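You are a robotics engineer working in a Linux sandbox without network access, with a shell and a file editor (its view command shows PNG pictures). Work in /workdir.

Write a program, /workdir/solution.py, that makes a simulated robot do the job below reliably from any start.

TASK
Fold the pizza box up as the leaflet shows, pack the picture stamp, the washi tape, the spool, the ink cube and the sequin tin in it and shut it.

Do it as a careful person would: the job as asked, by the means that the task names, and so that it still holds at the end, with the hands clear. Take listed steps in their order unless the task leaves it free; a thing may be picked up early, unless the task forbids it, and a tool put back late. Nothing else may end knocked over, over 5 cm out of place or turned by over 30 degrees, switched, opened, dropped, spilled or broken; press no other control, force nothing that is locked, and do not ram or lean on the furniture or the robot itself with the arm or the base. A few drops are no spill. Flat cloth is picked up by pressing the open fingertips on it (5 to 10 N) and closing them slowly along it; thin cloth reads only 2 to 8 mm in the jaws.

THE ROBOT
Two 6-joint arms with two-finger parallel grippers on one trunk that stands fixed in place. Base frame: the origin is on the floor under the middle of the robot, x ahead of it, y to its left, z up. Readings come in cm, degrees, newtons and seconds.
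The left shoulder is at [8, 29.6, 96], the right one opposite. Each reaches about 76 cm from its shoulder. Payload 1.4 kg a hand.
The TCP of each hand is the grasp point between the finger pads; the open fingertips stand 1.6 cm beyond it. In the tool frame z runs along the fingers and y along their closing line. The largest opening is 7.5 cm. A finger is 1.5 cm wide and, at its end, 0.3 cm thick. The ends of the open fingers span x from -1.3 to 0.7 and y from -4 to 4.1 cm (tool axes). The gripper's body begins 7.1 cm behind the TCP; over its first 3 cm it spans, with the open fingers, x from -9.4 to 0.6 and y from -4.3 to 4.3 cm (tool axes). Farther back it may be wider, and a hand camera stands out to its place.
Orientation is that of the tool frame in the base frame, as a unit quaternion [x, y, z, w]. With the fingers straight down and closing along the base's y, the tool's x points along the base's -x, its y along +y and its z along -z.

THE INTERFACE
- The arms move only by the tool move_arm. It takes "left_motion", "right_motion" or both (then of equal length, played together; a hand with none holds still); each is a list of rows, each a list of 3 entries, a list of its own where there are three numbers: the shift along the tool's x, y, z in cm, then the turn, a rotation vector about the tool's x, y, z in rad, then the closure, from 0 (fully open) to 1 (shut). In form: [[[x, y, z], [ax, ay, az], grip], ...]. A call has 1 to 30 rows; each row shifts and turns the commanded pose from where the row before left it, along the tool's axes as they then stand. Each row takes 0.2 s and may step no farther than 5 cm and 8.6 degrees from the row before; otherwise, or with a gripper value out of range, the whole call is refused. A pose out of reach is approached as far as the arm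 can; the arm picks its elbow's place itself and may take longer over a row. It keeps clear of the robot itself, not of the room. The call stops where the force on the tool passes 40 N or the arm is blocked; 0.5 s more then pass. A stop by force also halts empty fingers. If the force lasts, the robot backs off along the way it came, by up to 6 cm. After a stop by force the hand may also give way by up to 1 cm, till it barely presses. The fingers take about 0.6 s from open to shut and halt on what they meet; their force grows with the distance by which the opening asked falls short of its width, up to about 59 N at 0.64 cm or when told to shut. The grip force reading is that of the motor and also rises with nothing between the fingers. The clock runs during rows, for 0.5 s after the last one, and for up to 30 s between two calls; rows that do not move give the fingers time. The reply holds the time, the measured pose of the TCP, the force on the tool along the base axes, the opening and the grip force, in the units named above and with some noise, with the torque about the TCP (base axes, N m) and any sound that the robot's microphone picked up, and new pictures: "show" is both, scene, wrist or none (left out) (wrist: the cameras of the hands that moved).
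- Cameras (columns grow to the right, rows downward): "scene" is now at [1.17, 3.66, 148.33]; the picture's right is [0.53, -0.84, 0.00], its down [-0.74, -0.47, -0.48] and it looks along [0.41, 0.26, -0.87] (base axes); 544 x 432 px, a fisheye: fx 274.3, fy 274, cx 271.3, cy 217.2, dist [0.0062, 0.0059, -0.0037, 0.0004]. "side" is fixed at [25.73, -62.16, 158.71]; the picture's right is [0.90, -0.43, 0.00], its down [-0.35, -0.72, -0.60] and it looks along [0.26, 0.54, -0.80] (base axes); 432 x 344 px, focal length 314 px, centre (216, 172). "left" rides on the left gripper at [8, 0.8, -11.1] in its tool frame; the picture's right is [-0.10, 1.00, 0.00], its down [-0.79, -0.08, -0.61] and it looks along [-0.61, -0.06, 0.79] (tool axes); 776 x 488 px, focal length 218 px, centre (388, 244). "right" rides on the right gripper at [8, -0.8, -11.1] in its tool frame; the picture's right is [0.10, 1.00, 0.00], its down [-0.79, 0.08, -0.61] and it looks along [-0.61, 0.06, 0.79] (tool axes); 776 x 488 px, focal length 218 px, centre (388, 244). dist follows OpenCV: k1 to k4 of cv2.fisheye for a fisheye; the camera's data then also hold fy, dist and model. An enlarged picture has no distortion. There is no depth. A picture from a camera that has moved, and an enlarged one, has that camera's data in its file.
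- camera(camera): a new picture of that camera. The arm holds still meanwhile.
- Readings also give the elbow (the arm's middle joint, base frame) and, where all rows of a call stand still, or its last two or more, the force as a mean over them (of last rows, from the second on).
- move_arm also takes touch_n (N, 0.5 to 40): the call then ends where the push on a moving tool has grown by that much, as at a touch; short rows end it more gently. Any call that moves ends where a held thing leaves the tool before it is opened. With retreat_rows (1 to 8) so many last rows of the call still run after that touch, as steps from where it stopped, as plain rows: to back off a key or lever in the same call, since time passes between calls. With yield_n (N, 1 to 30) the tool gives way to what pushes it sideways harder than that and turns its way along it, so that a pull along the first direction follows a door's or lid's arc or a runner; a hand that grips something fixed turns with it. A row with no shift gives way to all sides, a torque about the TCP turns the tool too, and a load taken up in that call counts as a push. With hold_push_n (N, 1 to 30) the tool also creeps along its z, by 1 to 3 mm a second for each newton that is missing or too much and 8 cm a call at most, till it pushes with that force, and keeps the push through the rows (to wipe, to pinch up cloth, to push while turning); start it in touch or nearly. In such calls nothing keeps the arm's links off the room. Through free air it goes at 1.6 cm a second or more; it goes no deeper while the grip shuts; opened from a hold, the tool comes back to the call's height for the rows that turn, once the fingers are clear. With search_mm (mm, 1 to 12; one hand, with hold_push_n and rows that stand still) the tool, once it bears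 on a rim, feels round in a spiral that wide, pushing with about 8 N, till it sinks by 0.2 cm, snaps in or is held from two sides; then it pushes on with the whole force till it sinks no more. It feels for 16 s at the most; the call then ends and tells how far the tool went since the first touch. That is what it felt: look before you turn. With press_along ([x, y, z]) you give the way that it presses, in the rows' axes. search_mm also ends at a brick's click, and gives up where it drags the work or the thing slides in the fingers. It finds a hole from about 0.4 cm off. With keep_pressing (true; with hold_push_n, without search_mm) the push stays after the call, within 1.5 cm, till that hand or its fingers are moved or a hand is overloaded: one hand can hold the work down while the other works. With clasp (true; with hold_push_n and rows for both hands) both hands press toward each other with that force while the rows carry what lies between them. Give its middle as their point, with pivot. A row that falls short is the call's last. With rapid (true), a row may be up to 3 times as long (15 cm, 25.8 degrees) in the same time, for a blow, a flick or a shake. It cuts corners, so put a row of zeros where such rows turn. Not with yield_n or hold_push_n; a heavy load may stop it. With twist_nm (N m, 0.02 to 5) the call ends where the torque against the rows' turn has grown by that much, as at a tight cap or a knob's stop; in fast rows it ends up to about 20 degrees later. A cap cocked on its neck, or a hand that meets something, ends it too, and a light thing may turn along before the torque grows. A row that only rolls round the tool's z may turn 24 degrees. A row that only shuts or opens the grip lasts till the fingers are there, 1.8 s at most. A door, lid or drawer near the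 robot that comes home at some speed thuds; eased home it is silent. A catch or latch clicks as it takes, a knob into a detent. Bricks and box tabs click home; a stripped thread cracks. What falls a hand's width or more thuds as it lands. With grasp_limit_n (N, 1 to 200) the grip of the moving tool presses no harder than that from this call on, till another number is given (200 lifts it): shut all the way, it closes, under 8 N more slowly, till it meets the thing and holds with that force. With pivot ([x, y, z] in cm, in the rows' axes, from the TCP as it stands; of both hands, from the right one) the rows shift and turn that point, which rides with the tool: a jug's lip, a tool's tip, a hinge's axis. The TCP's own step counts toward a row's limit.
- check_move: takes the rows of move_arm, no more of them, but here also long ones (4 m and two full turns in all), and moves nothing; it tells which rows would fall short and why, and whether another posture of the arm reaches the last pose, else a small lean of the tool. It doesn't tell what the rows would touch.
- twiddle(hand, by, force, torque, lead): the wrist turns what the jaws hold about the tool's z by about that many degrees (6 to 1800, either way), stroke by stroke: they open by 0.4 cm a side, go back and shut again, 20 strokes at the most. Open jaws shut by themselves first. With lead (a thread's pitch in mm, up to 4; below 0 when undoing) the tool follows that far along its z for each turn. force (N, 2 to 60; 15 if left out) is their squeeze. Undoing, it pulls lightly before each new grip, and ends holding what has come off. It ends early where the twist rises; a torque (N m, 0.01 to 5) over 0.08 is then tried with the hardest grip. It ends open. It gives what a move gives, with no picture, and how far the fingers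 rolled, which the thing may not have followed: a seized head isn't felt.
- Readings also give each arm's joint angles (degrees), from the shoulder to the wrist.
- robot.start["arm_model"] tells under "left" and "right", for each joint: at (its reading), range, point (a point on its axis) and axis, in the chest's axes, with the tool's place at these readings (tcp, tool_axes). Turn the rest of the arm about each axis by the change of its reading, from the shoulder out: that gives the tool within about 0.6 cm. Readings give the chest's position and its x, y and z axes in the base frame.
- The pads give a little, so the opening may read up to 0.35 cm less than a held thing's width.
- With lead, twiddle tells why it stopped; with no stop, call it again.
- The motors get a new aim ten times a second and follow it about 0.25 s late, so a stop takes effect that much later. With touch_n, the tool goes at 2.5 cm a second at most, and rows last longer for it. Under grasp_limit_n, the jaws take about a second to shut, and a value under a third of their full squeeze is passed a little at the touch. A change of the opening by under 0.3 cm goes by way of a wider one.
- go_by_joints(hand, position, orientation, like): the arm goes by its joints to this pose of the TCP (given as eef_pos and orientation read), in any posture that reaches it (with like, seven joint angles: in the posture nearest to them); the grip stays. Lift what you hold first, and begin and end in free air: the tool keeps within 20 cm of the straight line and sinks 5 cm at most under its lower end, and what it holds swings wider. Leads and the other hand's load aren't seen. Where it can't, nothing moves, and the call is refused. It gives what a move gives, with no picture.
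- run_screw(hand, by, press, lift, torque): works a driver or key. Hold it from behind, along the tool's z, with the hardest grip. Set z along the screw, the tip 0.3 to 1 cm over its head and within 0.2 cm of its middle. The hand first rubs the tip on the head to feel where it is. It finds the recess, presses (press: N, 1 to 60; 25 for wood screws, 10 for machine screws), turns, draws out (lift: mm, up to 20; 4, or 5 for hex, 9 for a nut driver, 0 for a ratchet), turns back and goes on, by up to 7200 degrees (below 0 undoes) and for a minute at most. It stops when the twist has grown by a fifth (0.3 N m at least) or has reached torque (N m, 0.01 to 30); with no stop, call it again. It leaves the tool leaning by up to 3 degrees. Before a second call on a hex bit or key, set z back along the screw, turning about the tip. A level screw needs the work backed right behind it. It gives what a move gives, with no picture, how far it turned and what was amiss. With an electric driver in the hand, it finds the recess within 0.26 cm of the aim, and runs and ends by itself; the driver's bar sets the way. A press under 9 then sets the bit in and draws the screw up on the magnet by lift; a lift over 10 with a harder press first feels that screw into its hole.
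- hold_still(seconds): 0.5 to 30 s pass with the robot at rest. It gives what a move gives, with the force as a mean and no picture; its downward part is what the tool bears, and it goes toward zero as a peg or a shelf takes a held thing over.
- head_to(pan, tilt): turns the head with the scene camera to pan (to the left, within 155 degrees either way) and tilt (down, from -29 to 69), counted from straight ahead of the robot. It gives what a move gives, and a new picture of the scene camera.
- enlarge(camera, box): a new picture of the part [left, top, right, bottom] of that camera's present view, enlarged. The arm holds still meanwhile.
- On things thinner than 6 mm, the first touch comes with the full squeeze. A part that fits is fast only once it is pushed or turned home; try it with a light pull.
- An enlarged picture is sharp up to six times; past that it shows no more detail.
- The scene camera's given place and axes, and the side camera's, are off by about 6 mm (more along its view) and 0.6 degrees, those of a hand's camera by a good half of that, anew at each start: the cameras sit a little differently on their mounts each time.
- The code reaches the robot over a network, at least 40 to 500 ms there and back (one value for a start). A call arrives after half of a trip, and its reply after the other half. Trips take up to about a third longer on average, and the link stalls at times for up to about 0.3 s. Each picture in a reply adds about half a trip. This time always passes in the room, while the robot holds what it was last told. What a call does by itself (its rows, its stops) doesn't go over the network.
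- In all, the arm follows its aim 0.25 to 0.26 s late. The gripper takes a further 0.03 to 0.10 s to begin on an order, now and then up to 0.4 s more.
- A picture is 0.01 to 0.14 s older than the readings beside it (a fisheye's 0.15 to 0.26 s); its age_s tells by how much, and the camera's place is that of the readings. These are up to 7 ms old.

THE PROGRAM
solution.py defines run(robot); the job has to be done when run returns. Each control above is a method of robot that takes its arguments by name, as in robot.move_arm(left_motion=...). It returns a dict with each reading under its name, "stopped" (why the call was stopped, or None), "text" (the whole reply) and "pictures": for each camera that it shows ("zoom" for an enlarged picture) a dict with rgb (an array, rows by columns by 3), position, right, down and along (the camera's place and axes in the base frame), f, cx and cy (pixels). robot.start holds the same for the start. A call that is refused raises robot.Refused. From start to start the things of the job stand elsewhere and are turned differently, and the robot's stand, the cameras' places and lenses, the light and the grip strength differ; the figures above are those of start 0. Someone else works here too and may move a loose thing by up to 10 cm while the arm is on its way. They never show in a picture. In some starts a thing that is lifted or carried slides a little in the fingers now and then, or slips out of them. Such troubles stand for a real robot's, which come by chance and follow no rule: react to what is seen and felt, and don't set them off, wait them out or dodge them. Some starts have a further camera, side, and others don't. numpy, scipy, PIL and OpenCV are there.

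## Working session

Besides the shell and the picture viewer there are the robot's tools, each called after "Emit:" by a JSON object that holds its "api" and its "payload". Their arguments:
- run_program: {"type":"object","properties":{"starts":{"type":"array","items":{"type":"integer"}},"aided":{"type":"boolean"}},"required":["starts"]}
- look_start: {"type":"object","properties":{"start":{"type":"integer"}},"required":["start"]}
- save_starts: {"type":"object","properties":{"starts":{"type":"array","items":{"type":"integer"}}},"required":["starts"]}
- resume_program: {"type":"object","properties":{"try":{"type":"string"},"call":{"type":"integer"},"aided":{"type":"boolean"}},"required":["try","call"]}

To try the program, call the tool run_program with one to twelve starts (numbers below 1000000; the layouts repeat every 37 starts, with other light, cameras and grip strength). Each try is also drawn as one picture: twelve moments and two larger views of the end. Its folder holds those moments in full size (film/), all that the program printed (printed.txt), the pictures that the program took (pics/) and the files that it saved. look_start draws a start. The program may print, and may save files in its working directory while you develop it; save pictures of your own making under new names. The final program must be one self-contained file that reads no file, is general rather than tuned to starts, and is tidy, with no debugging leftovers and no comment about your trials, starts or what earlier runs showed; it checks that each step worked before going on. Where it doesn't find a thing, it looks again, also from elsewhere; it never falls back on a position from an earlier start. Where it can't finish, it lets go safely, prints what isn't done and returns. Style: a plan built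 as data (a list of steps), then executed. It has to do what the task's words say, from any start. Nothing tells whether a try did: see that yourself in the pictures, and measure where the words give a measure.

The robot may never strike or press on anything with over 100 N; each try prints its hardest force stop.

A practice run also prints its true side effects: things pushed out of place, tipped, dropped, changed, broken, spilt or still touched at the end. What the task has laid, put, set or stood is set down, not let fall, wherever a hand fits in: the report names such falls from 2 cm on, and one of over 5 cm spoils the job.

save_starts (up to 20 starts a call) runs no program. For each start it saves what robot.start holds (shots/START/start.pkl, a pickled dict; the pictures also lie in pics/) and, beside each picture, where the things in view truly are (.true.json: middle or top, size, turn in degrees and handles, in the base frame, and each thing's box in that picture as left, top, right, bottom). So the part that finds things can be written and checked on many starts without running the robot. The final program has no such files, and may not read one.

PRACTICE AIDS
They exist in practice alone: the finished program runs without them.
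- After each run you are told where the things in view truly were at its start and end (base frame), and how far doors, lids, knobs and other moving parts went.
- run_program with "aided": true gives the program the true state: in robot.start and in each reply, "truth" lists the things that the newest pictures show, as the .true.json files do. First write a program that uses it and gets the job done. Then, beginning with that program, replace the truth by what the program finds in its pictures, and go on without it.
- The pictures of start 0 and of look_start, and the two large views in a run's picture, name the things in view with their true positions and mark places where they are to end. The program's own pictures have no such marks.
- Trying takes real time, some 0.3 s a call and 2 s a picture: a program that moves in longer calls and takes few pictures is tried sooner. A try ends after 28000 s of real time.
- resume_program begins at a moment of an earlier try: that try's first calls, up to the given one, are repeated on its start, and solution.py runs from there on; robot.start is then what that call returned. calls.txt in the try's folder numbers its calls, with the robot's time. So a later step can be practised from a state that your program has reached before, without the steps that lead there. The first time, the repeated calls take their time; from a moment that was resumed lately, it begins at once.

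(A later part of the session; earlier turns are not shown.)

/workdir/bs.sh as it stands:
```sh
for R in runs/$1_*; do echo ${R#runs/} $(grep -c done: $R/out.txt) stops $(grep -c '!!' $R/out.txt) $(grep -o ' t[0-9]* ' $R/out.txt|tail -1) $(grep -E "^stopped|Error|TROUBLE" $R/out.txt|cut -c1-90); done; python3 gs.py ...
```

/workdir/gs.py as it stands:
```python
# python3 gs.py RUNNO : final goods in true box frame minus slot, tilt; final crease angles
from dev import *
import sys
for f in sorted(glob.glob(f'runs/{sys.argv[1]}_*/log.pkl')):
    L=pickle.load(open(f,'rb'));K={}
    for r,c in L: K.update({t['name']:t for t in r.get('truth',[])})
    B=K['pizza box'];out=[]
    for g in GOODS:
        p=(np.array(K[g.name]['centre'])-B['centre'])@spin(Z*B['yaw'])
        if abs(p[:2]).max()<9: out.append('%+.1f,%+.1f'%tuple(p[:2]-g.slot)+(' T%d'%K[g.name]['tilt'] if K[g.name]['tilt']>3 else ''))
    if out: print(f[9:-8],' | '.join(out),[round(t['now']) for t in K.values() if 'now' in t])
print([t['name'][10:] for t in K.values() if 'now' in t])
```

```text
truly, at the start (base frame, cm): pizza box middle [34.6, -15.0, 74.1], turned -171.0 degrees; picture stamp middle [50.0, 16.4, 75.9], turned -133.0 degrees; pizza box inside top [34.7, -15.2, 74.3], turned -171.0 degrees; washi tape middle [56.1, 9.6, 75.7], turned -139.0 degrees; spool middle [47.5, 8.3, 76.3], turned -139.0 degrees; ink cube middle [41.1, 15.4, 75.8], turned -148.0 degrees; sequin tin middle [44.0, 23.4, 75.9], turned -139.0 degrees; pizza box right front ear middle [22.3, -5.6, 74.1], turned to -0.0 degrees (shut 90.0, open 0.0); pizza box front wall middle [32.9, -3.9, 74.1], turned to -0.0 degrees (shut 90.0, open 0.0); pizza box wall top middle [32.4, -1.1, 74.1], turned to -0.0 degrees (shut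 90.0, open 0.0); pizza box inner wall middle [32.0, 1.7, 74.1], turned to -0.0 degrees (shut 90.0, open 0.0); pizza box right side middle [24.1, -16.7, 74.1], turned to -0.0 degrees (shut 90.0, open 0.0); pizza box left front ear middle [43.4, -2.2, 74.1], turned to -0.0 degrees (shut 90.0, open 0.0); pizza box left side middle [45.2, -13.3, 74.1], turned to -0.0 degrees (shut 90.0, open 0.0); pizza box right back ear middle [25.8, -27.7, 74.1], turned to 0.0 degrees (shut 90.0, open 0.0); pizza box back wall middle [36.4, -26.1, 74.1], turned to -0.0 degrees (shut 90.0, open 0.0)
truly, at the end (base frame, cm): pizza box middle [35.6, -13.8, 74.1], turned -169.0 degrees; picture stamp middle [33.1, -18.3, 75.4], turned 101.0 degrees; pizza box inside top [35.6, -14.0, 74.3], turned -169.0 degrees; washi tape middle [39.6, -18.0, 75.2], turned 120.0 degrees; spool middle [38.3, -14.1, 75.8], turned -86.0 degrees; ink cube middle [37.9, -9.3, 75.3], turned -78.0 degrees; sequin tin middle [31.9, -11.7, 75.4], turned 154.0 degrees; pizza box right back ear middle [31.9, -23.0, 76.7], turned to 89.5 degrees (shut 90.0, open 0.0); pizza box back wall middle [37.2, -22.4, 76.7], turned to 87.7 degrees (shut 90.0, open 0.0); pizza box left back ear middle [42.4, -21.0, 76.7], turned to 89.8 degrees (shut 90.0, open 0.0); pizza box lid middle [35.7, -14.5, 78.9], turned to 94.4 degrees (shut 90.0, open 0.0); pizza box right lid wing middle [28.3, -15.7, 77.0], turned to 96.8 degrees (shut 90.0, open 0.0); pizza box right side middle [27.5, -15.4, 76.7], turned to 89.7 degrees (shut 90.0, open 0.0); pizza box left lid wing middle [43.2, -12.8, 76.9], turned to 90.1 degrees (shut 90.0, open 0.0); pizza box left side middle [43.6, -12.2, 76.7], turned to 89.6 degrees (shut 90.0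, open 0.0); pizza box wall top middle [34.0, -5.6, 79.3], turned to 82.7 degrees (shut 90.0, open 0.0)
truly, parts that move: pizza box right front ear turns from 90 (shut) to 0 (open) degrees: -0 at the start, -37.4 to 156 on the way, 89.6 at the end; pizza box front wall turns from 90 (shut) to 0 (open) degrees: -0 at the start, -4.6 to 90.5 on the way, 89.6 at the end; pizza box wall top turns from 90 (shut) to 0 (open) degrees: -0 at the start, -0.2 to 97.2 on the way, 82.7 at the end; pizza box inner wall turns from 90 (shut) to 0 (open) degrees: -0 at the start, -0.1 to 109.9 on the way, 97.7 at the end; pizza box right side turns from 90 (shut) to 0 (open) degrees: -0 at the start, -0 to 150.6 on the way, 89.7 at the end; pizza box left front ear turns from 90 (shut) to 0 (open) degrees: -0 at the start, -34.4 to 153.7 on the way, 89.6 at the end; pizza box left side turns from 90 (shut) to 0 (open) degrees: -0 at the start, -0 to 150 on the way, 89.6 at the end; pizza box right back ear turns from 90 (shut) to 0 (open) degrees: 0 at the start, -37.9 to 161.8 on the way, 89.5 at the end

start 22: the program ran to its end; ended at 1775 s after 873 calls; force stops 2, the hardest at 40 N; side effects: none; picture: runs/100_start22/film.png
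truly, at the start (base frame, cm): pizza box middle [48.3, -25.5, 74.1], turned -157.0 degrees; picture stamp middle [49.6, 21.0, 75.9], turned -162.0 degrees; pizza box inside top [48.4, -25.6, 74.3], turned -157.0 degrees; washi tape middle [51.8, 12.0, 75.7], turned -168.0 degrees; spool middle [43.6, 14.9, 76.3], turned -168.0 degrees; ink cube middle [41.3, 24.2, 75.8], turned -177.0 degrees; sequin tin middle [47.6, 29.9, 75.9], turned -168.0 degrees; goods board middle [46.3, 20.2, 74.4], turned -168.0 degrees; pizza box right front ear middle [34.1, -19.3, 74.1], turned to -0.0 degrees (shut 90.0, open 0.0); pizza box inner wall middle [41.7, -9.8, 74.1], turned to -0.0 degrees (shut 90.0, open 0.0); pizza box wall top middle [42.8, -12.5, 74.1], turned to -0.0 degrees (shut 90.0, open 0.0); pizza box front wall middle [43.9, -15.1, 74.1], turned to -0.0 degrees (shut 90.0, open 0.0); pizza box right side middle [38.4, -29.6, 74.1], turned to -0.0 degrees (shut 90.0, open 0.0); pizza box left front ear middle [53.8, -10.9, 74.1], turned to -0.0 degrees (shut 90.0, open 0.0); pizza box left side middle [58.2, -21.3, 74.1], turned to -0.0 degrees (shut 90.0, open 0.0); pizza box right back ear middle [42.8, -39.9, 74.1], turned to 0.0 degrees (shut 90.0, open 0.0)
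truly, at the end (base frame, cm): pizza box middle [41.7, -12.9, 74.1], turned -167.0 degrees; picture stamp middle [39.8, -17.6, 75.4], turned 104.0 degrees; pizza box inside top [41.7, -13.1, 74.3], turned -167.0 degrees; washi tape middle [45.9, -17.7, 75.2], turned 70.0 degrees; spool middle [44.7, -12.9, 75.8], turned 131.0 degrees; ink cube middle [44.0, -8.4, 75.3], turned 103.0 degrees; sequin tin middle [38.4, -11.5, 75.4], turned 116.0 degrees; pizza box right back ear middle [38.4, -22.3, 76.7], turned to 89.5 degrees (shut 90.0, open 0.0); pizza box back wall middle [43.7, -21.5, 76.7], turned to 87.6 degrees (shut 90.0, open 0.0); pizza box right lid wing middle [34.5, -15.1, 77.0], turned to 96.0 degrees (shut 90.0, open 0.0); pizza box right side middle [33.8, -14.8, 76.7], turned to 89.6 degrees (shut 90.0, open 0.0); goods board middle [46.3, 20.2, 74.4], turned -167.0 degrees; pizza box left back ear middle [48.8, -19.8, 76.7], turned to 89.6 degrees (shut 90.0, open 0.0); pizza box lid middle [41.9, -13.6, 79.0], turned to 94.1 degrees (shut 90.0, open 0.0); pizza box left lid wing middle [49.3, -11.6, 77.0], turned to 90.0 degrees (shut 90.0, open 0.0); pizza box left side middle [49.7, -11.1, 76.7], turned to 89.6 degrees (shut 90.0, open 0.0)
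truly, parts that move: pizza box right front ear turns from 90 (shut) to 0 (open) degrees: -0 at the start, -38.6 to 156.7 on the way, 89.6 at the end; pizza box inner wall turns from 90 (shut) to 0 (open) degrees: -0 at the start, -0.1 to 108.4 on the way, 90.7 at the end; pizza box wall top turns from 90 (shut) to 0 (open) degrees: -0 at the start, -0.4 to 97 on the way, 89.8 at the end; pizza box front wall turns from 90 (shut) to 0 (open) degrees: -0 at the start, -7 to 90.5 on the way, 89.5 at the end; pizza box right side turns from 90 (shut) to 0 (open) degrees: -0 at the start, -0 to 151 on the way, 89.6 at the end; pizza box left front ear turns from 90 (shut) to 0 (open) degrees: -0 at the start, -28.5 to 157 on the way, 89.6 at the end; pizza box left side turns from 90 (shut) to 0 (open) degrees: -0 at the start, -0 to 148.5 on the way, 89.6 at the end; pizza box right back ear turns from 90 (shut) to 0 (open) degrees: 0 at the start, -39 to 162.6 on the way, 89.5 at the end

start 24: the program ran to its end; ended at 1713 s after 793 calls; force stops 1, the hardest at 40 N; side effects: none; picture: runs/100_start24/film.png
truly, at the start (base frame, cm): pizza box middle [46.1, -7.9, 74.1], turned 142.0 degrees; picture stamp middle [43.8, 28.6, 75.9], turned -139.0 degrees; pizza box inside top [46.0, -8.0, 74.3], turned 142.0 degrees; washi tape middle [49.2, 21.1, 75.7], turned -145.0 degrees; spool middle [40.5, 20.6, 76.3], turned -145.0 degrees; ink cube middle [34.8, 28.4, 75.8], turned -154.0 degrees; sequin tin middle [38.5, 36.1, 75.9], turned -145.0 degrees; goods board middle [41.0, 26.6, 74.4], turned -145.0 degrees; pizza box right side middle [37.7, -1.2, 74.1], turned to -0.0 degrees (shut 90.0, open 0.0); pizza box right back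 ear middle [30.8, -10.0, 74.1], turned to 0.0 degrees (shut 90.0, open 0.0); pizza box right front ear middle [44.6, 7.6, 74.1], turned to -0.0 degrees (shut 90.0, open 0.0); pizza box right lid wing middle [24.7, -19.3, 74.1], turned to 0.0 degrees (shut 90.0, open 0.0); pizza box back wall middle [39.1, -16.7, 74.1], turned to -0.0 degrees (shut 90.0, open 0.0); pizza box front wall middle [53.0, 1.0, 74.1], turned to -0.0 degrees (shut 90.0, open 0.0); pizza box lid middle [32.5, -25.1, 74.1], turned to 0.0 degrees (shut 90.0, open 0.0); pizza box wall top middle [54.8, 3.2, 74.1], turned to -0.0 degrees (shut 90.0, open 0.0)
truly, at the end (base frame, cm): pizza box middle [36.0, -12.0, 74.1], turned 180.0 degrees; picture stamp middle [33.0, -15.7, 75.4], turned 90.0 degrees; pizza box inside top [36.0, -12.2, 74.3], turned 180.0 degrees; washi tape middle [38.7, -17.2, 75.2], turned -50.0 degrees; spool middle [38.3, -11.7, 75.8], turned 145.0 degrees; ink cube middle [39.0, -8.1, 75.3], turned 178.0 degrees; sequin tin middle [33.3, -9.1, 75.4], turned 110.0 degrees; goods board middle [41.0, 26.6, 74.4], turned -145.0 degrees; pizza box right back ear middle [30.7, -20.3, 76.6], turned to 89.5 degrees (shut 90.0, open 0.0); pizza box back wall middle [35.9, -20.8, 76.7], turned to 87.6 degrees (shut 90.0, open 0.0); pizza box left back ear middle [41.2, -20.4, 76.7], turned to 89.6 degrees (shut 90.0, open 0.0); pizza box lid middle [36.0, -12.7, 79.0], turned to 93.9 degrees (shut 90.0, open 0.0); pizza box right lid wing middle [28.3, -12.4, 77.0], turned to 88.8 degrees (shut 90.0, open 0.0); pizza box right side middle [27.9, -12.0, 76.7], turned to 91.1 degrees (shut 90.0, open 0.0); pizza box left lid wing middle [43.7, -12.5, 77.0], turned to 90.1 degrees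 (shut 90.0, open 0.0); pizza box left side middle [44.2, -12.1, 76.7], turned to 89.5 degrees (shut 90.0, open 0.0)
truly, parts that move: pizza box right side turns from 90 (shut) to 0 (open) degrees: -0 at the start, -0 to 156 on the way, 91.1 at the end; pizza box right back ear turns from 90 (shut) to 0 (open) degrees: 0 at the start, -56.1 to 161.8 on the way, 89.5 at the end; pizza box right front ear turns from 90 (shut) to 0 (open) degrees: -0 at the start, -55.8 to 156.4 on the way, 89.6 at the end; pizza box right lid wing turns from 90 (shut) to 0 (open) degrees: 0 at the start, 0 to 149.5 on the way, 88.8 at the end; pizza box back wall turns from 90 (shut) to 0 (open) degrees: -0 at the start, -0.4 to 90.6 on the way, 87.6 at the end; pizza box front wall turns from 90 (shut) to 0 (open) degrees: -0 at the start, -4.2 to 90.5 on the way, 89.5 at the end; pizza box lid turns from 90 (shut) to 0 (open) degrees: 0 at the start, -1.2 to 93.9 on the way, 93.9 at the end; pizza box wall top turns from 90 (shut) to 0 (open) degrees: -0 at the start, -0.3 to 97.4 on the way, 87.7 at the end

start 25: the program ran to its end; ended at 2434 s after 1139 calls; force stops 2, the hardest at 40 N; side effects: none; picture: runs/100_start25/film.png
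truly, at the start (base frame, cm): pizza box middle [49.9, -13.6, 74.1], turned 177.0 degrees; picture stamp middle [52.2, 21.4, 75.9], turned 41.0 degrees; pizza box inside top [49.9, -13.8, 74.3], turned 177.0 degrees; washi tape middle [46.7, 28.8, 75.7], turned 35.0 degrees; spool middle [55.4, 29.4, 76.3], turned 35.0 degrees; ink cube middle [61.1, 21.6, 75.8], turned 26.0 degrees; sequin tin middle [57.5, 13.9, 75.9], turned 35.0 degrees; pizza box right side middle [39.2, -13.1, 74.1], turned to -0.0 degrees (shut 90.0, open 0.0); pizza box right front ear middle [39.8, -1.9, 74.1], turned to -0.0 degrees (shut 90.0, open 0.0); pizza box right back ear middle [38.7, -24.3, 74.1], turned to 0.0 degrees (shut 90.0, open 0.0); pizza box front wall middle [50.5, -2.4, 74.1], turned to -0.0 degrees (shut 90.0, open 0.0); pizza box wall top middle [50.6, 0.5, 74.1], turned to -0.0 degrees (shut 90.0, open 0.0); pizza box inner wall middle [50.7, 3.3, 74.1], turned to -0.0 degrees (shut 90.0, open 0.0); pizza box back wall middle [49.4, -24.8, 74.1], turned to -0.0 degrees (shut 90.0, open 0.0); pizza box right lid wing middle [39.2, -35.4, 74.1], turned to 0.0 degrees (shut 90.0, open 0.0); pizza box left side middle [60.7, -14.1, 74.1], turned to -0.0 degrees (shut 90.0, open 0.0)
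truly, at the end (base frame, cm): pizza box middle [45.2, -0.4, 74.1], turned 167.0 degrees; picture stamp middle [41.3, -3.6, 75.4], turned -104.0 degrees; pizza box inside top [45.2, -0.6, 74.3], turned 167.0 degrees; washi tape middle [46.9, -6.2, 75.2], turned -41.0 degrees; spool middle [47.4, -0.6, 75.8], turned -20.0 degrees; ink cube middle [49.2, 3.0, 75.3], turned -104.0 degrees; sequin tin middle [43.2, 2.8, 75.4], turned -57.0 degrees; pizza box back wall middle [43.2, -8.9, 76.7], turned to 87.6 degrees (shut 90.0, open 0.0); goods board middle [55.0, 23.4, 74.4], turned 35.0 degrees; pizza box right back ear middle [38.1, -7.3, 76.7], turned to 89.4 degrees (shut 90.0, open 0.0); pizza box left back ear middle [48.4, -9.8, 76.7], turned to 89.4 degrees (shut 90.0, open 0.0); pizza box right front ear middle [42.0, 8.9, 76.7], turned to 89.6 degrees (shut 90.0, open 0.0); pizza box wall top middle [47.2, 7.7, 79.3], turned to 89.5 degrees (shut 90.0, open 0.0); pizza box front wall middle [47.2, 8.0, 76.7], turned to 89.5 degrees (shut 90.0, open 0.0)
truly, parts that move: pizza box right side turns from 90 (shut) to 0 (open) degrees: -0 at the start, -0 to 151.5 on the way, 89.4 at the end; pizza box right front ear turns from 90 (shut) to 0 (open) degrees: -0 at the start, -40.4 to 155.8 on the way, 89.6 at the end; pizza box right back ear turns from 90 (shut) to 0 (open) degrees: 0 at the start, -40.8 to 162.5 on the way, 89.4 at the end; pizza box front wall turns from 90 (shut) to 0 (open) degrees: -0 at the start, -3.9 to 90.5 on the way, 89.5 at the end; pizza box wall top turns from 90 (shut) to 0 (open) degrees: -0 at the start, -0.2 to 97.1 on the way, 89.5 at the end; pizza box inner wall turns from 90 (shut) to 0 (open) degrees: -0 at the start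, -0.6 to 109.6 on the way, 91 at the end; pizza box back wall turns from 90 (shut) to 0 (open) degrees: -0 at the start, -2.4 to 90.5 on the way, 87.6 at the end; pizza box right lid wing turns from 90 (shut) to 0 (open) degrees: 0 at the start, 0 to 159.5 on the way, 89.7 at the end

start 26: the program ran to its end; ended at 2036 s after 851 calls; force stops 1, the hardest at 40 N; side effects: swap washi was dropped, not set down; washi tape was let fall 7 cm into its place; picture: runs/100_start26/film.png
truly, at the start (base frame, cm): pizza box middle [44.4, -19.8, 74.1], turned 163.0 degrees; picture stamp middle [48.5, 16.5, 75.9], turned -59.0 degrees; pizza box inside top [44.4, -20.0, 74.3], turned 163.0 degrees; washi tape middle [56.8, 20.5, 75.7], turned -65.0 degrees; spool middle [55.7, 11.8, 76.3], turned -65.0 degrees; ink cube middle [47.0, 7.6, 75.8], turned -74.0 degrees; sequin tin middle [40.1, 12.6, 75.9], turned -65.0 degrees; pizza box right side middle [34.2, -16.7, 74.1], turned to -0.0 degrees (shut 90.0, open 0.0); pizza box right front ear middle [37.4, -6.0, 74.1], turned to -0.0 degrees (shut 90.0, open 0.0); pizza box right back ear middle [31.0, -27.5, 74.1], turned to 0.0 degrees (shut 90.0, open 0.0); pizza box front wall middle [47.6, -9.0, 74.1], turned to -0.0 degrees (shut 90.0, open 0.0); pizza box back wall middle [41.2, -30.6, 74.1], turned to -0.0 degrees (shut 90.0, open 0.0); pizza box wall top middle [48.4, -6.3, 74.1], turned to -0.0 degrees (shut 90.0, open 0.0); pizza box inner wall middle [49.3, -3.5, 74.1], turned to -0.0 degrees (shut 90.0, open 0.0); pizza box left side middle [54.7, -22.8, 74.1], turned to -0.0 degrees (shut 90.0, open 0.0); pizza box left front ear middle [57.9, -12.1, 74.1], turned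 to -0.0 degrees (shut 90.0, open 0.0)
truly, at the end (base frame, cm): pizza box middle [40.8, -2.2, 74.8], turned 168.0 degrees; picture stamp middle [34.5, -4.6, 75.8], turned -109.0 degrees; pizza box inside top [40.7, -2.4, 74.9], turned 168.0 degrees; washi tape middle [39.5, -14.5, 76.4], turned -152.0 degrees; spool middle [36.0, -0.6, 76.4], turned -21.0 degrees; ink cube middle [41.5, 3.1, 76.2], turned 2.0 degrees; sequin tin middle [37.3, 3.5, 76.3], turned -20.0 degrees; pizza box lid flap middle [34.1, -32.5, 76.0], turned to 61.3 degrees (shut 90.0, open 0.0); pizza box right lid wing middle [28.7, -22.3, 76.1], turned to 97.1 degrees (shut 90.0, open 0.0); pizza box left lid wing middle [43.6, -25.6, 76.1], turned to 88.9 degrees (shut 90.0, open 0.0); pizza box lid middle [36.1, -23.6, 74.2], turned to 1.1 degrees (shut 90.0, open 0.0); pizza box back wall middle [38.4, -13.1, 74.2], turned to 2.3 degrees (shut 90.0, open 0.0); pizza box right back ear middle [33.8, -9.2, 76.8], turned to 91.4 degrees (shut 90.0, open 0.0); pizza box left back ear middle [44.2, -11.4, 76.9], turned to 94.2 degrees (shut 90.0, open 0.0); pizza box right front ear middle [37.4, 6.9, 77.8], turned to 89.6 degrees (shut 90.0, open 0.0); goods board middle [50.0, 13.4, 74.4], turned -65.0 degrees
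truly, parts that move: pizza box right side turns from 90 (shut) to 0 (open) degrees: -0 at the start, -0 to 152.1 on the way, 89.7 at the end; pizza box right front ear turns from 90 (shut) to 0 (open) degrees: -0 at the start, -42.5 to 156.4 on the way, 89.6 at the end; pizza box right back ear turns from 90 (shut) to 0 (open) degrees: 0 at the start, -43 to 161.5 on the way, 91.4 at the end; pizza box front wall turns from 90 (shut) to 0 (open) degrees: -0 at the start, -5.2 to 90.5 on the way, 89.5 at the end; pizza box back wall turns from 90 (shut) to 0 (open) degrees: -0 at the start, -6.3 to 2.4 on the way, 2.3 at the end; pizza box wall top turns from 90 (shut) to 0 (open) degrees: -0 at the start, -1.4 to 97.2 on the way, 81.1 at the end; pizza box inner wall turns from 90 (shut) to 0 (open) degrees: -0 at the start, -0.4 to 102.1 on the way, 98 at the end; pizza box left side turns from 90 (shut) to 0 (open) degrees: -0 at the start, -0 to 144.3 on the way, 88.7 at the end

start 27: the program ran to its end; ended at 1715 s after 824 calls; force stops 1, the hardest at 40 N; side effects: none; picture: runs/100_start27/film.png
truly, at the start (base frame, cm): pizza box middle [39.0, -29.1, 74.1], turned -9.0 degrees; picture stamp middle [43.1, 23.3, 75.9], turned 64.0 degrees; pizza box inside top [39.1, -29.0, 74.3], turned -9.0 degrees; washi tape middle [35.2, 28.0, 75.7], turned 58.0 degrees; spool middle [43.0, 31.9, 76.3], turned 58.0 degrees; ink cube middle [51.3, 27.0, 75.8], turned 49.0 degrees; sequin tin middle [50.9, 18.5, 75.9], turned 58.0 degrees; pizza box left lid wing middle [32.8, -5.7, 74.1], turned to 0.0 degrees (shut 90.0, open 0.0); pizza box left back ear middle [30.1, -16.5, 74.1], turned to 0.0 degrees (shut 90.0, open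 0.0); pizza box lid middle [42.3, -7.5, 74.1], turned to 0.0 degrees (shut 90.0, open 0.0); pizza box lid flap middle [43.8, 2.7, 74.1], turned to 0.0 degrees (shut 90.0, open 0.0); pizza box back wall middle [40.7, -18.0, 74.1], turned to -0.0 degrees (shut 90.0, open 0.0); pizza box left side middle [28.4, -27.5, 74.1], turned to -0.0 degrees (shut 90.0, open 0.0); goods board middle [44.9, 26.2, 74.4], turned 58.0 degrees; pizza box right lid wing middle [51.9, -8.6, 74.1], turned to 0.0 degrees (shut 90.0, open 0.0); pizza box right back ear middle [51.3, -19.7, 74.1], turned to 0.0 degrees (shut 90.0, open 0.0)
truly, at the end (base frame, cm): pizza box middle [36.6, -17.9, 74.1], turned -2.0 degrees; picture stamp middle [39.8, -14.4, 75.4], turned -92.0 degrees; pizza box inside top [36.6, -17.7, 74.3], turned -2.0 degrees; washi tape middle [33.6, -12.8, 75.2], turned 156.0 degrees; spool middle [34.1, -18.0, 75.8], turned -6.0 degrees; ink cube middle [33.1, -21.6, 75.3], turned -3.0 degrees; sequin tin middle [39.4, -21.3, 75.4], turned 8.0 degrees; pizza box wall top middle [36.3, -26.2, 79.2], turned to 93.3 degrees (shut 90.0, open 0.0); pizza box front wall middle [36.3, -26.6, 76.7], turned to 89.5 degrees (shut 90.0, open 0.0); pizza box left front ear middle [31.0, -26.1, 76.7], turned to 89.6 degrees (shut 90.0, open 0.0); pizza box inner wall middle [36.3, -25.9, 76.7], turned to 87.2 degrees (shut 90.0, open 0.0); pizza box lid flap middle [36.3, -25.5, 76.7], turned to 84.5 degrees (shut 90.0, open 0.0); pizza box right front ear middle [41.5, -26.4, 76.7], turned to 89.6 degrees (shut 90.0, open 0.0); pizza box lid middle [36.6, -17.2, 79.0], turned to 93.8 degrees (shut 90.0, open 0.0); goods board middle [45.0, 26.4, 74.4], turned 58.0 degrees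; pizza box left side middle [28.4, -17.6, 76.7], turned to 89.7 degrees (shut 90.0, open 0.0)
truly, parts that move: pizza box left lid wing turns from 90 (shut) to 0 (open) degrees: 0 at the start, 0 to 164.2 on the way, 90.4 at the end; pizza box left back ear turns from 90 (shut) to 0 (open) degrees: 0 at the start, -45.6 to 162.6 on the way, 89.5 at the end; pizza box lid turns from 90 (shut) to 0 (open) degrees: 0 at the start, -1.1 to 94 on the way, 93.8 at the end; pizza box lid flap turns from 90 (shut) to 0 (open) degrees: 0 at the start, 0 to 112.7 on the way, 84.5 at the end; pizza box back wall turns from 90 (shut) to 0 (open) degrees: -0 at the start, -0.8 to 90.5 on the way, 87.8 at the end; pizza box left side turns from 90 (shut) to 0 (open) degrees: -0 at the start, -0.2 to 152.8 on the way, 89.7 at the end; pizza box right lid wing turns from 90 (shut) to 0 (open) degrees: 0 at the start, 0 to 162 on the way, 95.7 at the end; pizza box right back ear turns from 90 (shut) to 0 (open) degrees: 0 at the start, -36.4 to 160.6 on the way, 89.5 at the end
```

```bash
cd /workdir; sh bs.sh 100
```

```text
100_start10 12 stops 4 t1889
100_start16 12 stops 2 t2245
100_start17 12 stops 3 t1744
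100_start21 12 stops 2 t1615
100_start22 12 stops 6 t1770
100_start24 12 stops 6 t1708
100_start25 12 stops 5 t2430
100_start26 8 stops 5 t1916 stopped, as the washi tape did not come right in 7 attempts; not done: pack the goods, set
100_start27 12 stops 3 t1710
100_start34 8 stops 3 t1386 stopped, as the picture stamp cannot be reached; not done: pack the goods, set right any t
100_start35 12 stops 2 t1794
100_start9 12 stops 5 t2001
start10 -0.1,-0.0 | +0.1,+0.3 | +0.0,+0.5 | -0.4,-0.1 | +0.2,-0.1 [90, 90, 90, 85, 95, 90, 88, 90, 97, 95, 84, 90, 90, 90]
start16 +0.1,-0.1 | -0.1,-0.2 | -0.1,-0.2 | -0.1,-1.0 | -0.1,-0.6 [90, 89, 90, 87, 93, 90, 88, 90, 89, 89, 92, 86, 94, 89]
start17 +0.1,-0.1 | -0.0,+0.3 | +0.0,+0.5 | +0.2,-0.3 | +0.2,-0.8 [90, 89, 88, 93, 90, 90, 88, 90, 90, 94, 85, 89, 89, 90]
start21 -0.1,+0.0 | +0.0,+0.5 | -0.2,-0.2 | +0.2,-0.4 | +0.2,+0.0 [90, 90, 83, 98, 90, 90, 90, 90, 88, 97, 94, 84, 90, 90]
start22 -0.3,+0.1 | -0.3,+0.3 | -0.1,+0.5 | -0.1,+0.3 | -0.2,+0.3 [90, 91, 90, 90, 90, 90, 90, 90, 96, 88, 94, 90, 90, 84]
start24 +0.0,+0.1 | +0.3,-0.7 | +0.2,+0.1 | -0.3,-0.5 | -0.1,-0.2 [91, 90, 90, 89, 88, 90, 94, 88, 84, 90, 90, 90, 90, 93]
start25 -0.1,-0.2 | +0.4,-0.7 | -0.1,+0.2 | -0.3,-0.3 | -0.0,+0.1 [89, 90, 89, 90, 90, 91, 88, 90, 85, 94, 94, 89, 90, 90]
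start26 +3.4,-1.3 | +7.6,-0.9 | +1.6,-2.4 | +2.6,-0.2 [90, 90, 91, 90, 2, 81, 98, 89, 90, 97, 1, 61, 89, 94]
start27 -0.4,+0.2 | +0.1,-0.5 | -0.3,-0.1 | -0.1,-0.9 | -0.0,-0.3 [90, 90, 94, 84, 88, 90, 96, 90, 90, 93, 90, 87, 90, 90]
start34 +0.0,+0.0 | -0.5,-0.7 | +5.5,-3.0 T90 | +0.6,+0.0 [87, 92, 90, 89, 90, 90, 90, 92, 0, 93, 0, 92, 93, 62]
start35 -0.0,-0.9 | -0.2,+0.0 | +0.0,-0.5 | -0.1,-0.5 | -0.0,+0.1 [90, 88, 92, 90, 90, 90, 90, 88, 90, 90, 94, 96, 88, 84]
start9 -0.2,+0.6 | -0.2,+0.2 | -0.2,+0.8 | -0.1,-0.2 | -0.0,-0.1 [90, 90, 90, 83, 96, 90, 88, 90, 90, 95, 85, 89, 90, 90]
['right front ear', 'right side', 'front wall', 'wall top', 'inner wall', 'right back ear', 'back wall', 'left front ear', 'right lid wing', 'lid', 'lid flap', 'left lid wing', 'left back ear', 'left side']
```

```bash
cd /workdir && ls && wc -l src/*.py && cat e.py && cat src/g_pack.py
```

```text
__pycache__
bs.sh
bx.py
c_fit_078.py
data.pkl
dev.py
dv.py
e.py
e0.py
e0_old.py
e1.py
e1_027.py
e_019.py
e_024.py
e_full.py
e_roll.py
e_straddle.py
ed.py
ev.py
ev2.py
ev3.py
f2.py
f_fold_036.py
fl.py
fp.py
fs.py
fv.py
g26.pkl
gl.py
gs.py
kin.py
lb.py
lg.py
lib0.py
log.pkl
lr.sh
mk.sh
mont.py
mt.py
o1
o1.txt
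o2
o2.txt
p.py
pics
rs.py
runs
sd.py
sd2.py
sd3.py
shots
sim.py
sim_all.txt
simall.txt
solution.py
src
src_098
src_099
start0
t1.py
t10.py
t11.py
t12.py
t13.py
t14.py
t15.py
t16.py
t17.py
t18.py
t19.py
t2.py
t20.py
t21.py
t22.py
t23.py
t24.py
t25.py
t26.py
t27.py
t3.py
t4.py
t5.py
t6.py
t7.py
t8.py
t9.py
tl.py
tl2.py
tt.py
v.py
vis.py
    84 src/a_geom.py
   130 src/b_model.py
   178 src/c_fit.py
   286 src/d_arm.py
   296 src/e_reach.py
   496 src/f_fold.py
   128 src/g_find.py
   193 src/g_pack.py
   241 src/h_lid.py
   290 src/w_main.py
    23 src/x_dbg.py
  2345 total
_fa=Fold.attempt
def fa(s,job,arm,key): n=len(LOG);_fa(s,job,arm,key);print('V',s.name,s.slips%5,int(s.slips>0),arm.name,n,len(LOG))
Fold.attempt=fa
def main(robot): _run(robot)
_cf=ShutLid.confirm;NC=[0]
def cf(job,helper,swing,**o):
    r=_cf(job,helper,swing,**o);NC[0]+=1
    if NC[0]==(0,2,3)[int(abs(job.robot.start['left_eef_pos'][0])*100)%3]: print('FORCED');raise Stopped
    return r
ShutLid.confirm=staticmethod(cf)
# Packing.


def rim(good, foot, yaw):
    """Points around the top of a thing."""
    length, width, height = good.size
    ways = np.array([toward(angle) for angle in range(0, 360, 15)])
    if good.symmetry:
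        ways /= abs(ways).max(1, keepdims=True)
    return foot + (ways * (length / 2, width / 2, 0)) @ spin(-Z * yaw) + height * Z


def fits(good, place, margin=0.0):
    """Whether a thing at this place in the box leaves room for the wings, the flap and the back wall."""
    half = vec(*good.size[1::-1]) / 2 - margin
    return (place - half > (-6.5, -6.4)).all() and (place + half < (6.5, 7.9)).all()


class Pack(Task):
    """Picks a thing up from above, carries it over the wall and sets it down at its place in the box."""

    attempts = 7

    def __init__(self, good):
        self.good, self.name = good, good.name
        self.job, self.shy, self.checks = None, 0.0, 0

    def prepare(self, job):
        self.job = job
        self.seek()

    def done(self, job):
        return self.name in job.packed

    def spot(self, pic, near, reach):
        found = find_good(pic, self.good, near, reach, self.job.ground)
        if found:
            self.job.goods[self.name] = found
        return found

    def seek(self):
        """Finds the thing with the head camera: where it was, on the board, in the box or between the two."""
        job = self.job
        board, box = vec(*job.room.board[:2], TABLE), job.box.point(0, 0)
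        for near in (*job.goods.get(self.name, ())[:1], board, box, (board + box) / 2):
            if self.spot(job.close_up(near), near, 22):
                return
        arm = job.body.left
        for near in (board, box):
            job.go(arm, arm.pointing(near))
            if self.spot(job.picture(arm), near, 22):
                return
        raise Trouble(f"the {self.name} is not to be seen")

    def width(self, yaw):
        return self.good.size[yaw % 180 == 90]

    @staticmethod
    def grip(foot, yaw, lean, width, rise=0.0):
        tip = foot + toward(yaw) * (sin(lean) - 0.5) + Z * (0.35 + 0.6 * sin(lean) + rise)
        return tip, hand_turn(yaw, lean, yaw), width

    def pick_turn(self, arm, key):
        """The hand's best yaw and lean to take the thing so that it can be set down in a way; None if there are none."""
        job = self.job
        foot, lies = job.goods[self.name]
        others = [rim(good, *job.goods[good.name]) for good in GOODS if good is not self.good]
        points, options = np.vstack([raised_edges(job.box), *others]), []
        for yaw, tilt in product(lies + key[0] - 90 + np.arange(0, 360, min(180, self.good.symmetry) or 15), (0, 6, 12)):
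            poses = [self.grip(foot, yaw, min(43, key[1] + tilt), self.width(key[0]) + 1.5, rise) for rise in (0, 7.5)]
            margin = min(map(arm.margin, poses))
            if margin > 0:
                cost = 0.05 * abs(wrap(yaw - arm.bearing(foot))) + 0.7 * tilt + 2 * clashes(points, poses[0])
                options.append((min(margin, 8) - cost, yaw, min(43, key[1] + tilt)))
        return max(options)[1:] if options else None

    def neighbours(self):
        """The rims of the things that are packed already, for a box at the origin."""
        return [rim(good, vec(*self.job.packed[good.name], TABLE + CARD), 90) for good in GOODS
                if good.name in self.job.packed]

    def slot(self):
        """The thing's place in the box, moved a little where a neighbour has come to lie too near."""
        def merit(slot):
            own = rim(self.good, vec(*slot, 0), 90)[:, None, :2]
            gaps = [np.linalg.norm(own - other[:, :2], axis=-1).min() for other in self.neighbours()]
            return min([1.0, *gaps]) - 0.3 * np.linalg.norm(slot - self.good.slot)
        return max((self.good.slot + vec(0, shift) for shift in np.linspace(-0.6, 0.6, 7)), key=merit)

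    def ways(self, box):
        points, slot, ways = np.vstack([raised_edges(box), *self.neighbours()]), box.point(*self.slot(), CARD), []
        for key in product(range(0, 360, 90 if self.good.symmetry else 30), (5, 18, 26, 32)):
            poses = [self.grip(slot, *key, self.width(key[0]) + 0.9, rise) for rise in (8, 4, 0)]
            if not any(clashes(points, pose) for pose in poses):
                arms = [arm.name for arm in self.job.body.arms if self.pick_turn(arm, key)]
                ways.append(Way(key, poses, 0.2 * abs(key[1] - 18) + 3 * abs(cos(key[0])), None, arms))
        return ways

    def approach(self, job, arm, way, rest):
        job.park(job.other(arm))

    def pick(self, arm, key):
        """Follows the thing until it lies still under the hand, and lifts it. Tells where and how it was taken."""
        job, move = self.job, self.job.body.move
        for _ in range(5):
            foot, turn = job.goods[self.name][0], self.pick_turn(arm, key)
            if not turn:
                return None
            job.go(arm, self.grip(foot, *turn, WIDEST, 7))
            if not self.spot(job.picture(arm), foot, 14):
                self.seek()
            elif np.linalg.norm(job.goods[self.name][0] - foot) < 1.5 and self.pick_turn(arm, key):
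                break
        else:
            return None
        (foot, lies), (yaw, lean) = job.goods[self.name], turn
        if self.good.symmetry:
            yaw += (lies - yaw + 45) % 90 - 45
        taken = foot + self.shy * Z, yaw, lean
        opening = self.width(key[0]) + (1.2 if job.in_box(foot) else 2.4)
        down = self.lower(arm, taken, opening)
        if down:
            move(arm, *[self.grip(*taken, 0)] * 8, grasp_limit_n=16)
        held = down and self.holds(arm, key)
        move(arm, *(self.grip(*taken, 0 if held else opening, rise) for rise in ((0, 0, 0, 7.5) if down else [7.5])), pace=1.5)
        return taken if held and self.holds(arm, key) else None

    def holds(self, arm, key):
        return abs(arm.width - self.width(key[0]) + 0.1) < 0.5

    def lower(self, arm, where, width):
        """Brings the fingertips down to a foot. Tells whether they got there, or have come to rest on something."""
        down = self.job.body.move(arm, *(self.grip(*where, width, rise) for rise in (4, 1, 0.4, 0, 0, 0)), pace=1)
        if down and arm.tip[2] < arm.command[0][2] + 0.6:
            return True
        self.shy = min(0.6, self.shy + 0.2)
        return False

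    def set_down(self, arm, where, anyhow=False):
        self.job.go(arm, self.grip(*where, 0, 7))
        opening = arm.width + 1
        if not (self.lower(arm, where, 0) or anyhow):
            raise Blocked(f"the {self.name} cannot be set down at its place")
        self.job.body.move(arm, *[self.grip(*where, opening)] * 5, self.grip(*where, opening, 8), pace=1.2)

    def attempt(self, job, arm, key):
        def at_slot():
            return job.box.point(*self.slot(), CARD + self.shy), job.box["yaw"] + key[0], key[1]

        taken = self.pick(arm, key)
        if not taken:
            return
        try:
            job.go(arm, self.grip(*at_slot(), 0, 8))
            job.expect({}, 0.5, 1)
            job.look(arm)
            if self.holds(arm, key):
                self.set_down(arm, at_slot())
                job.goods[self.name] = (job.box.point(*self.slot(), CARD), job.box["yaw"] + 90)
        except Trouble:
            self.set_down(arm, taken, anyhow=True)
            raise

    def leaves_room(self, place):
        """Whether the thing leaves room for those that are still to come."""
        slots = [vec(*good.slot) for good in GOODS if good is not self.good and good.name not in self.job.packed]
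        return all(np.linalg.norm(place - slot) > min(5.7, np.linalg.norm(slot - self.good.slot)) - 0.7 for slot in slots)

    def check(self, job, arm, way):
        """Looks whether the thing lies well, and whether those that were packed before still do."""
        for aside in (0, 50, -50):
            job.go(arm, arm.pointing(job.goods[self.name][0], aside))
            if job.in_box(job.goods[self.name][0]):
                job.look(arm)
            pic = job.picture(arm)
            if self.spot(pic, job.goods[self.name][0], 10):
                break
        else:
            self.seek()
        for good in GOODS:
            found = good.name in job.packed and find_good(pic, good, job.box.point(*job.packed[good.name]), 5, job.ground)
            if found:
                job.goods[good.name], job.packed[good.name] = found, job.box.local(found[0])[:2]
                if not fits(good, job.packed[good.name], 0.4):
                    del job.packed[good.name]
        self.checks += 1
        foot = job.goods[self.name][0]
        place = job.box.local(foot)[:2]
        if (fits(self.good, place) and self.leaves_room(place) or np.linalg.norm(place - self.slot()) < 0.5
                or job.in_box(foot) and self.checks > 4):
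            job.packed[self.name] = place
        if len(job.packed) == len(GOODS):
            job.room.goods_height = 1.3
```

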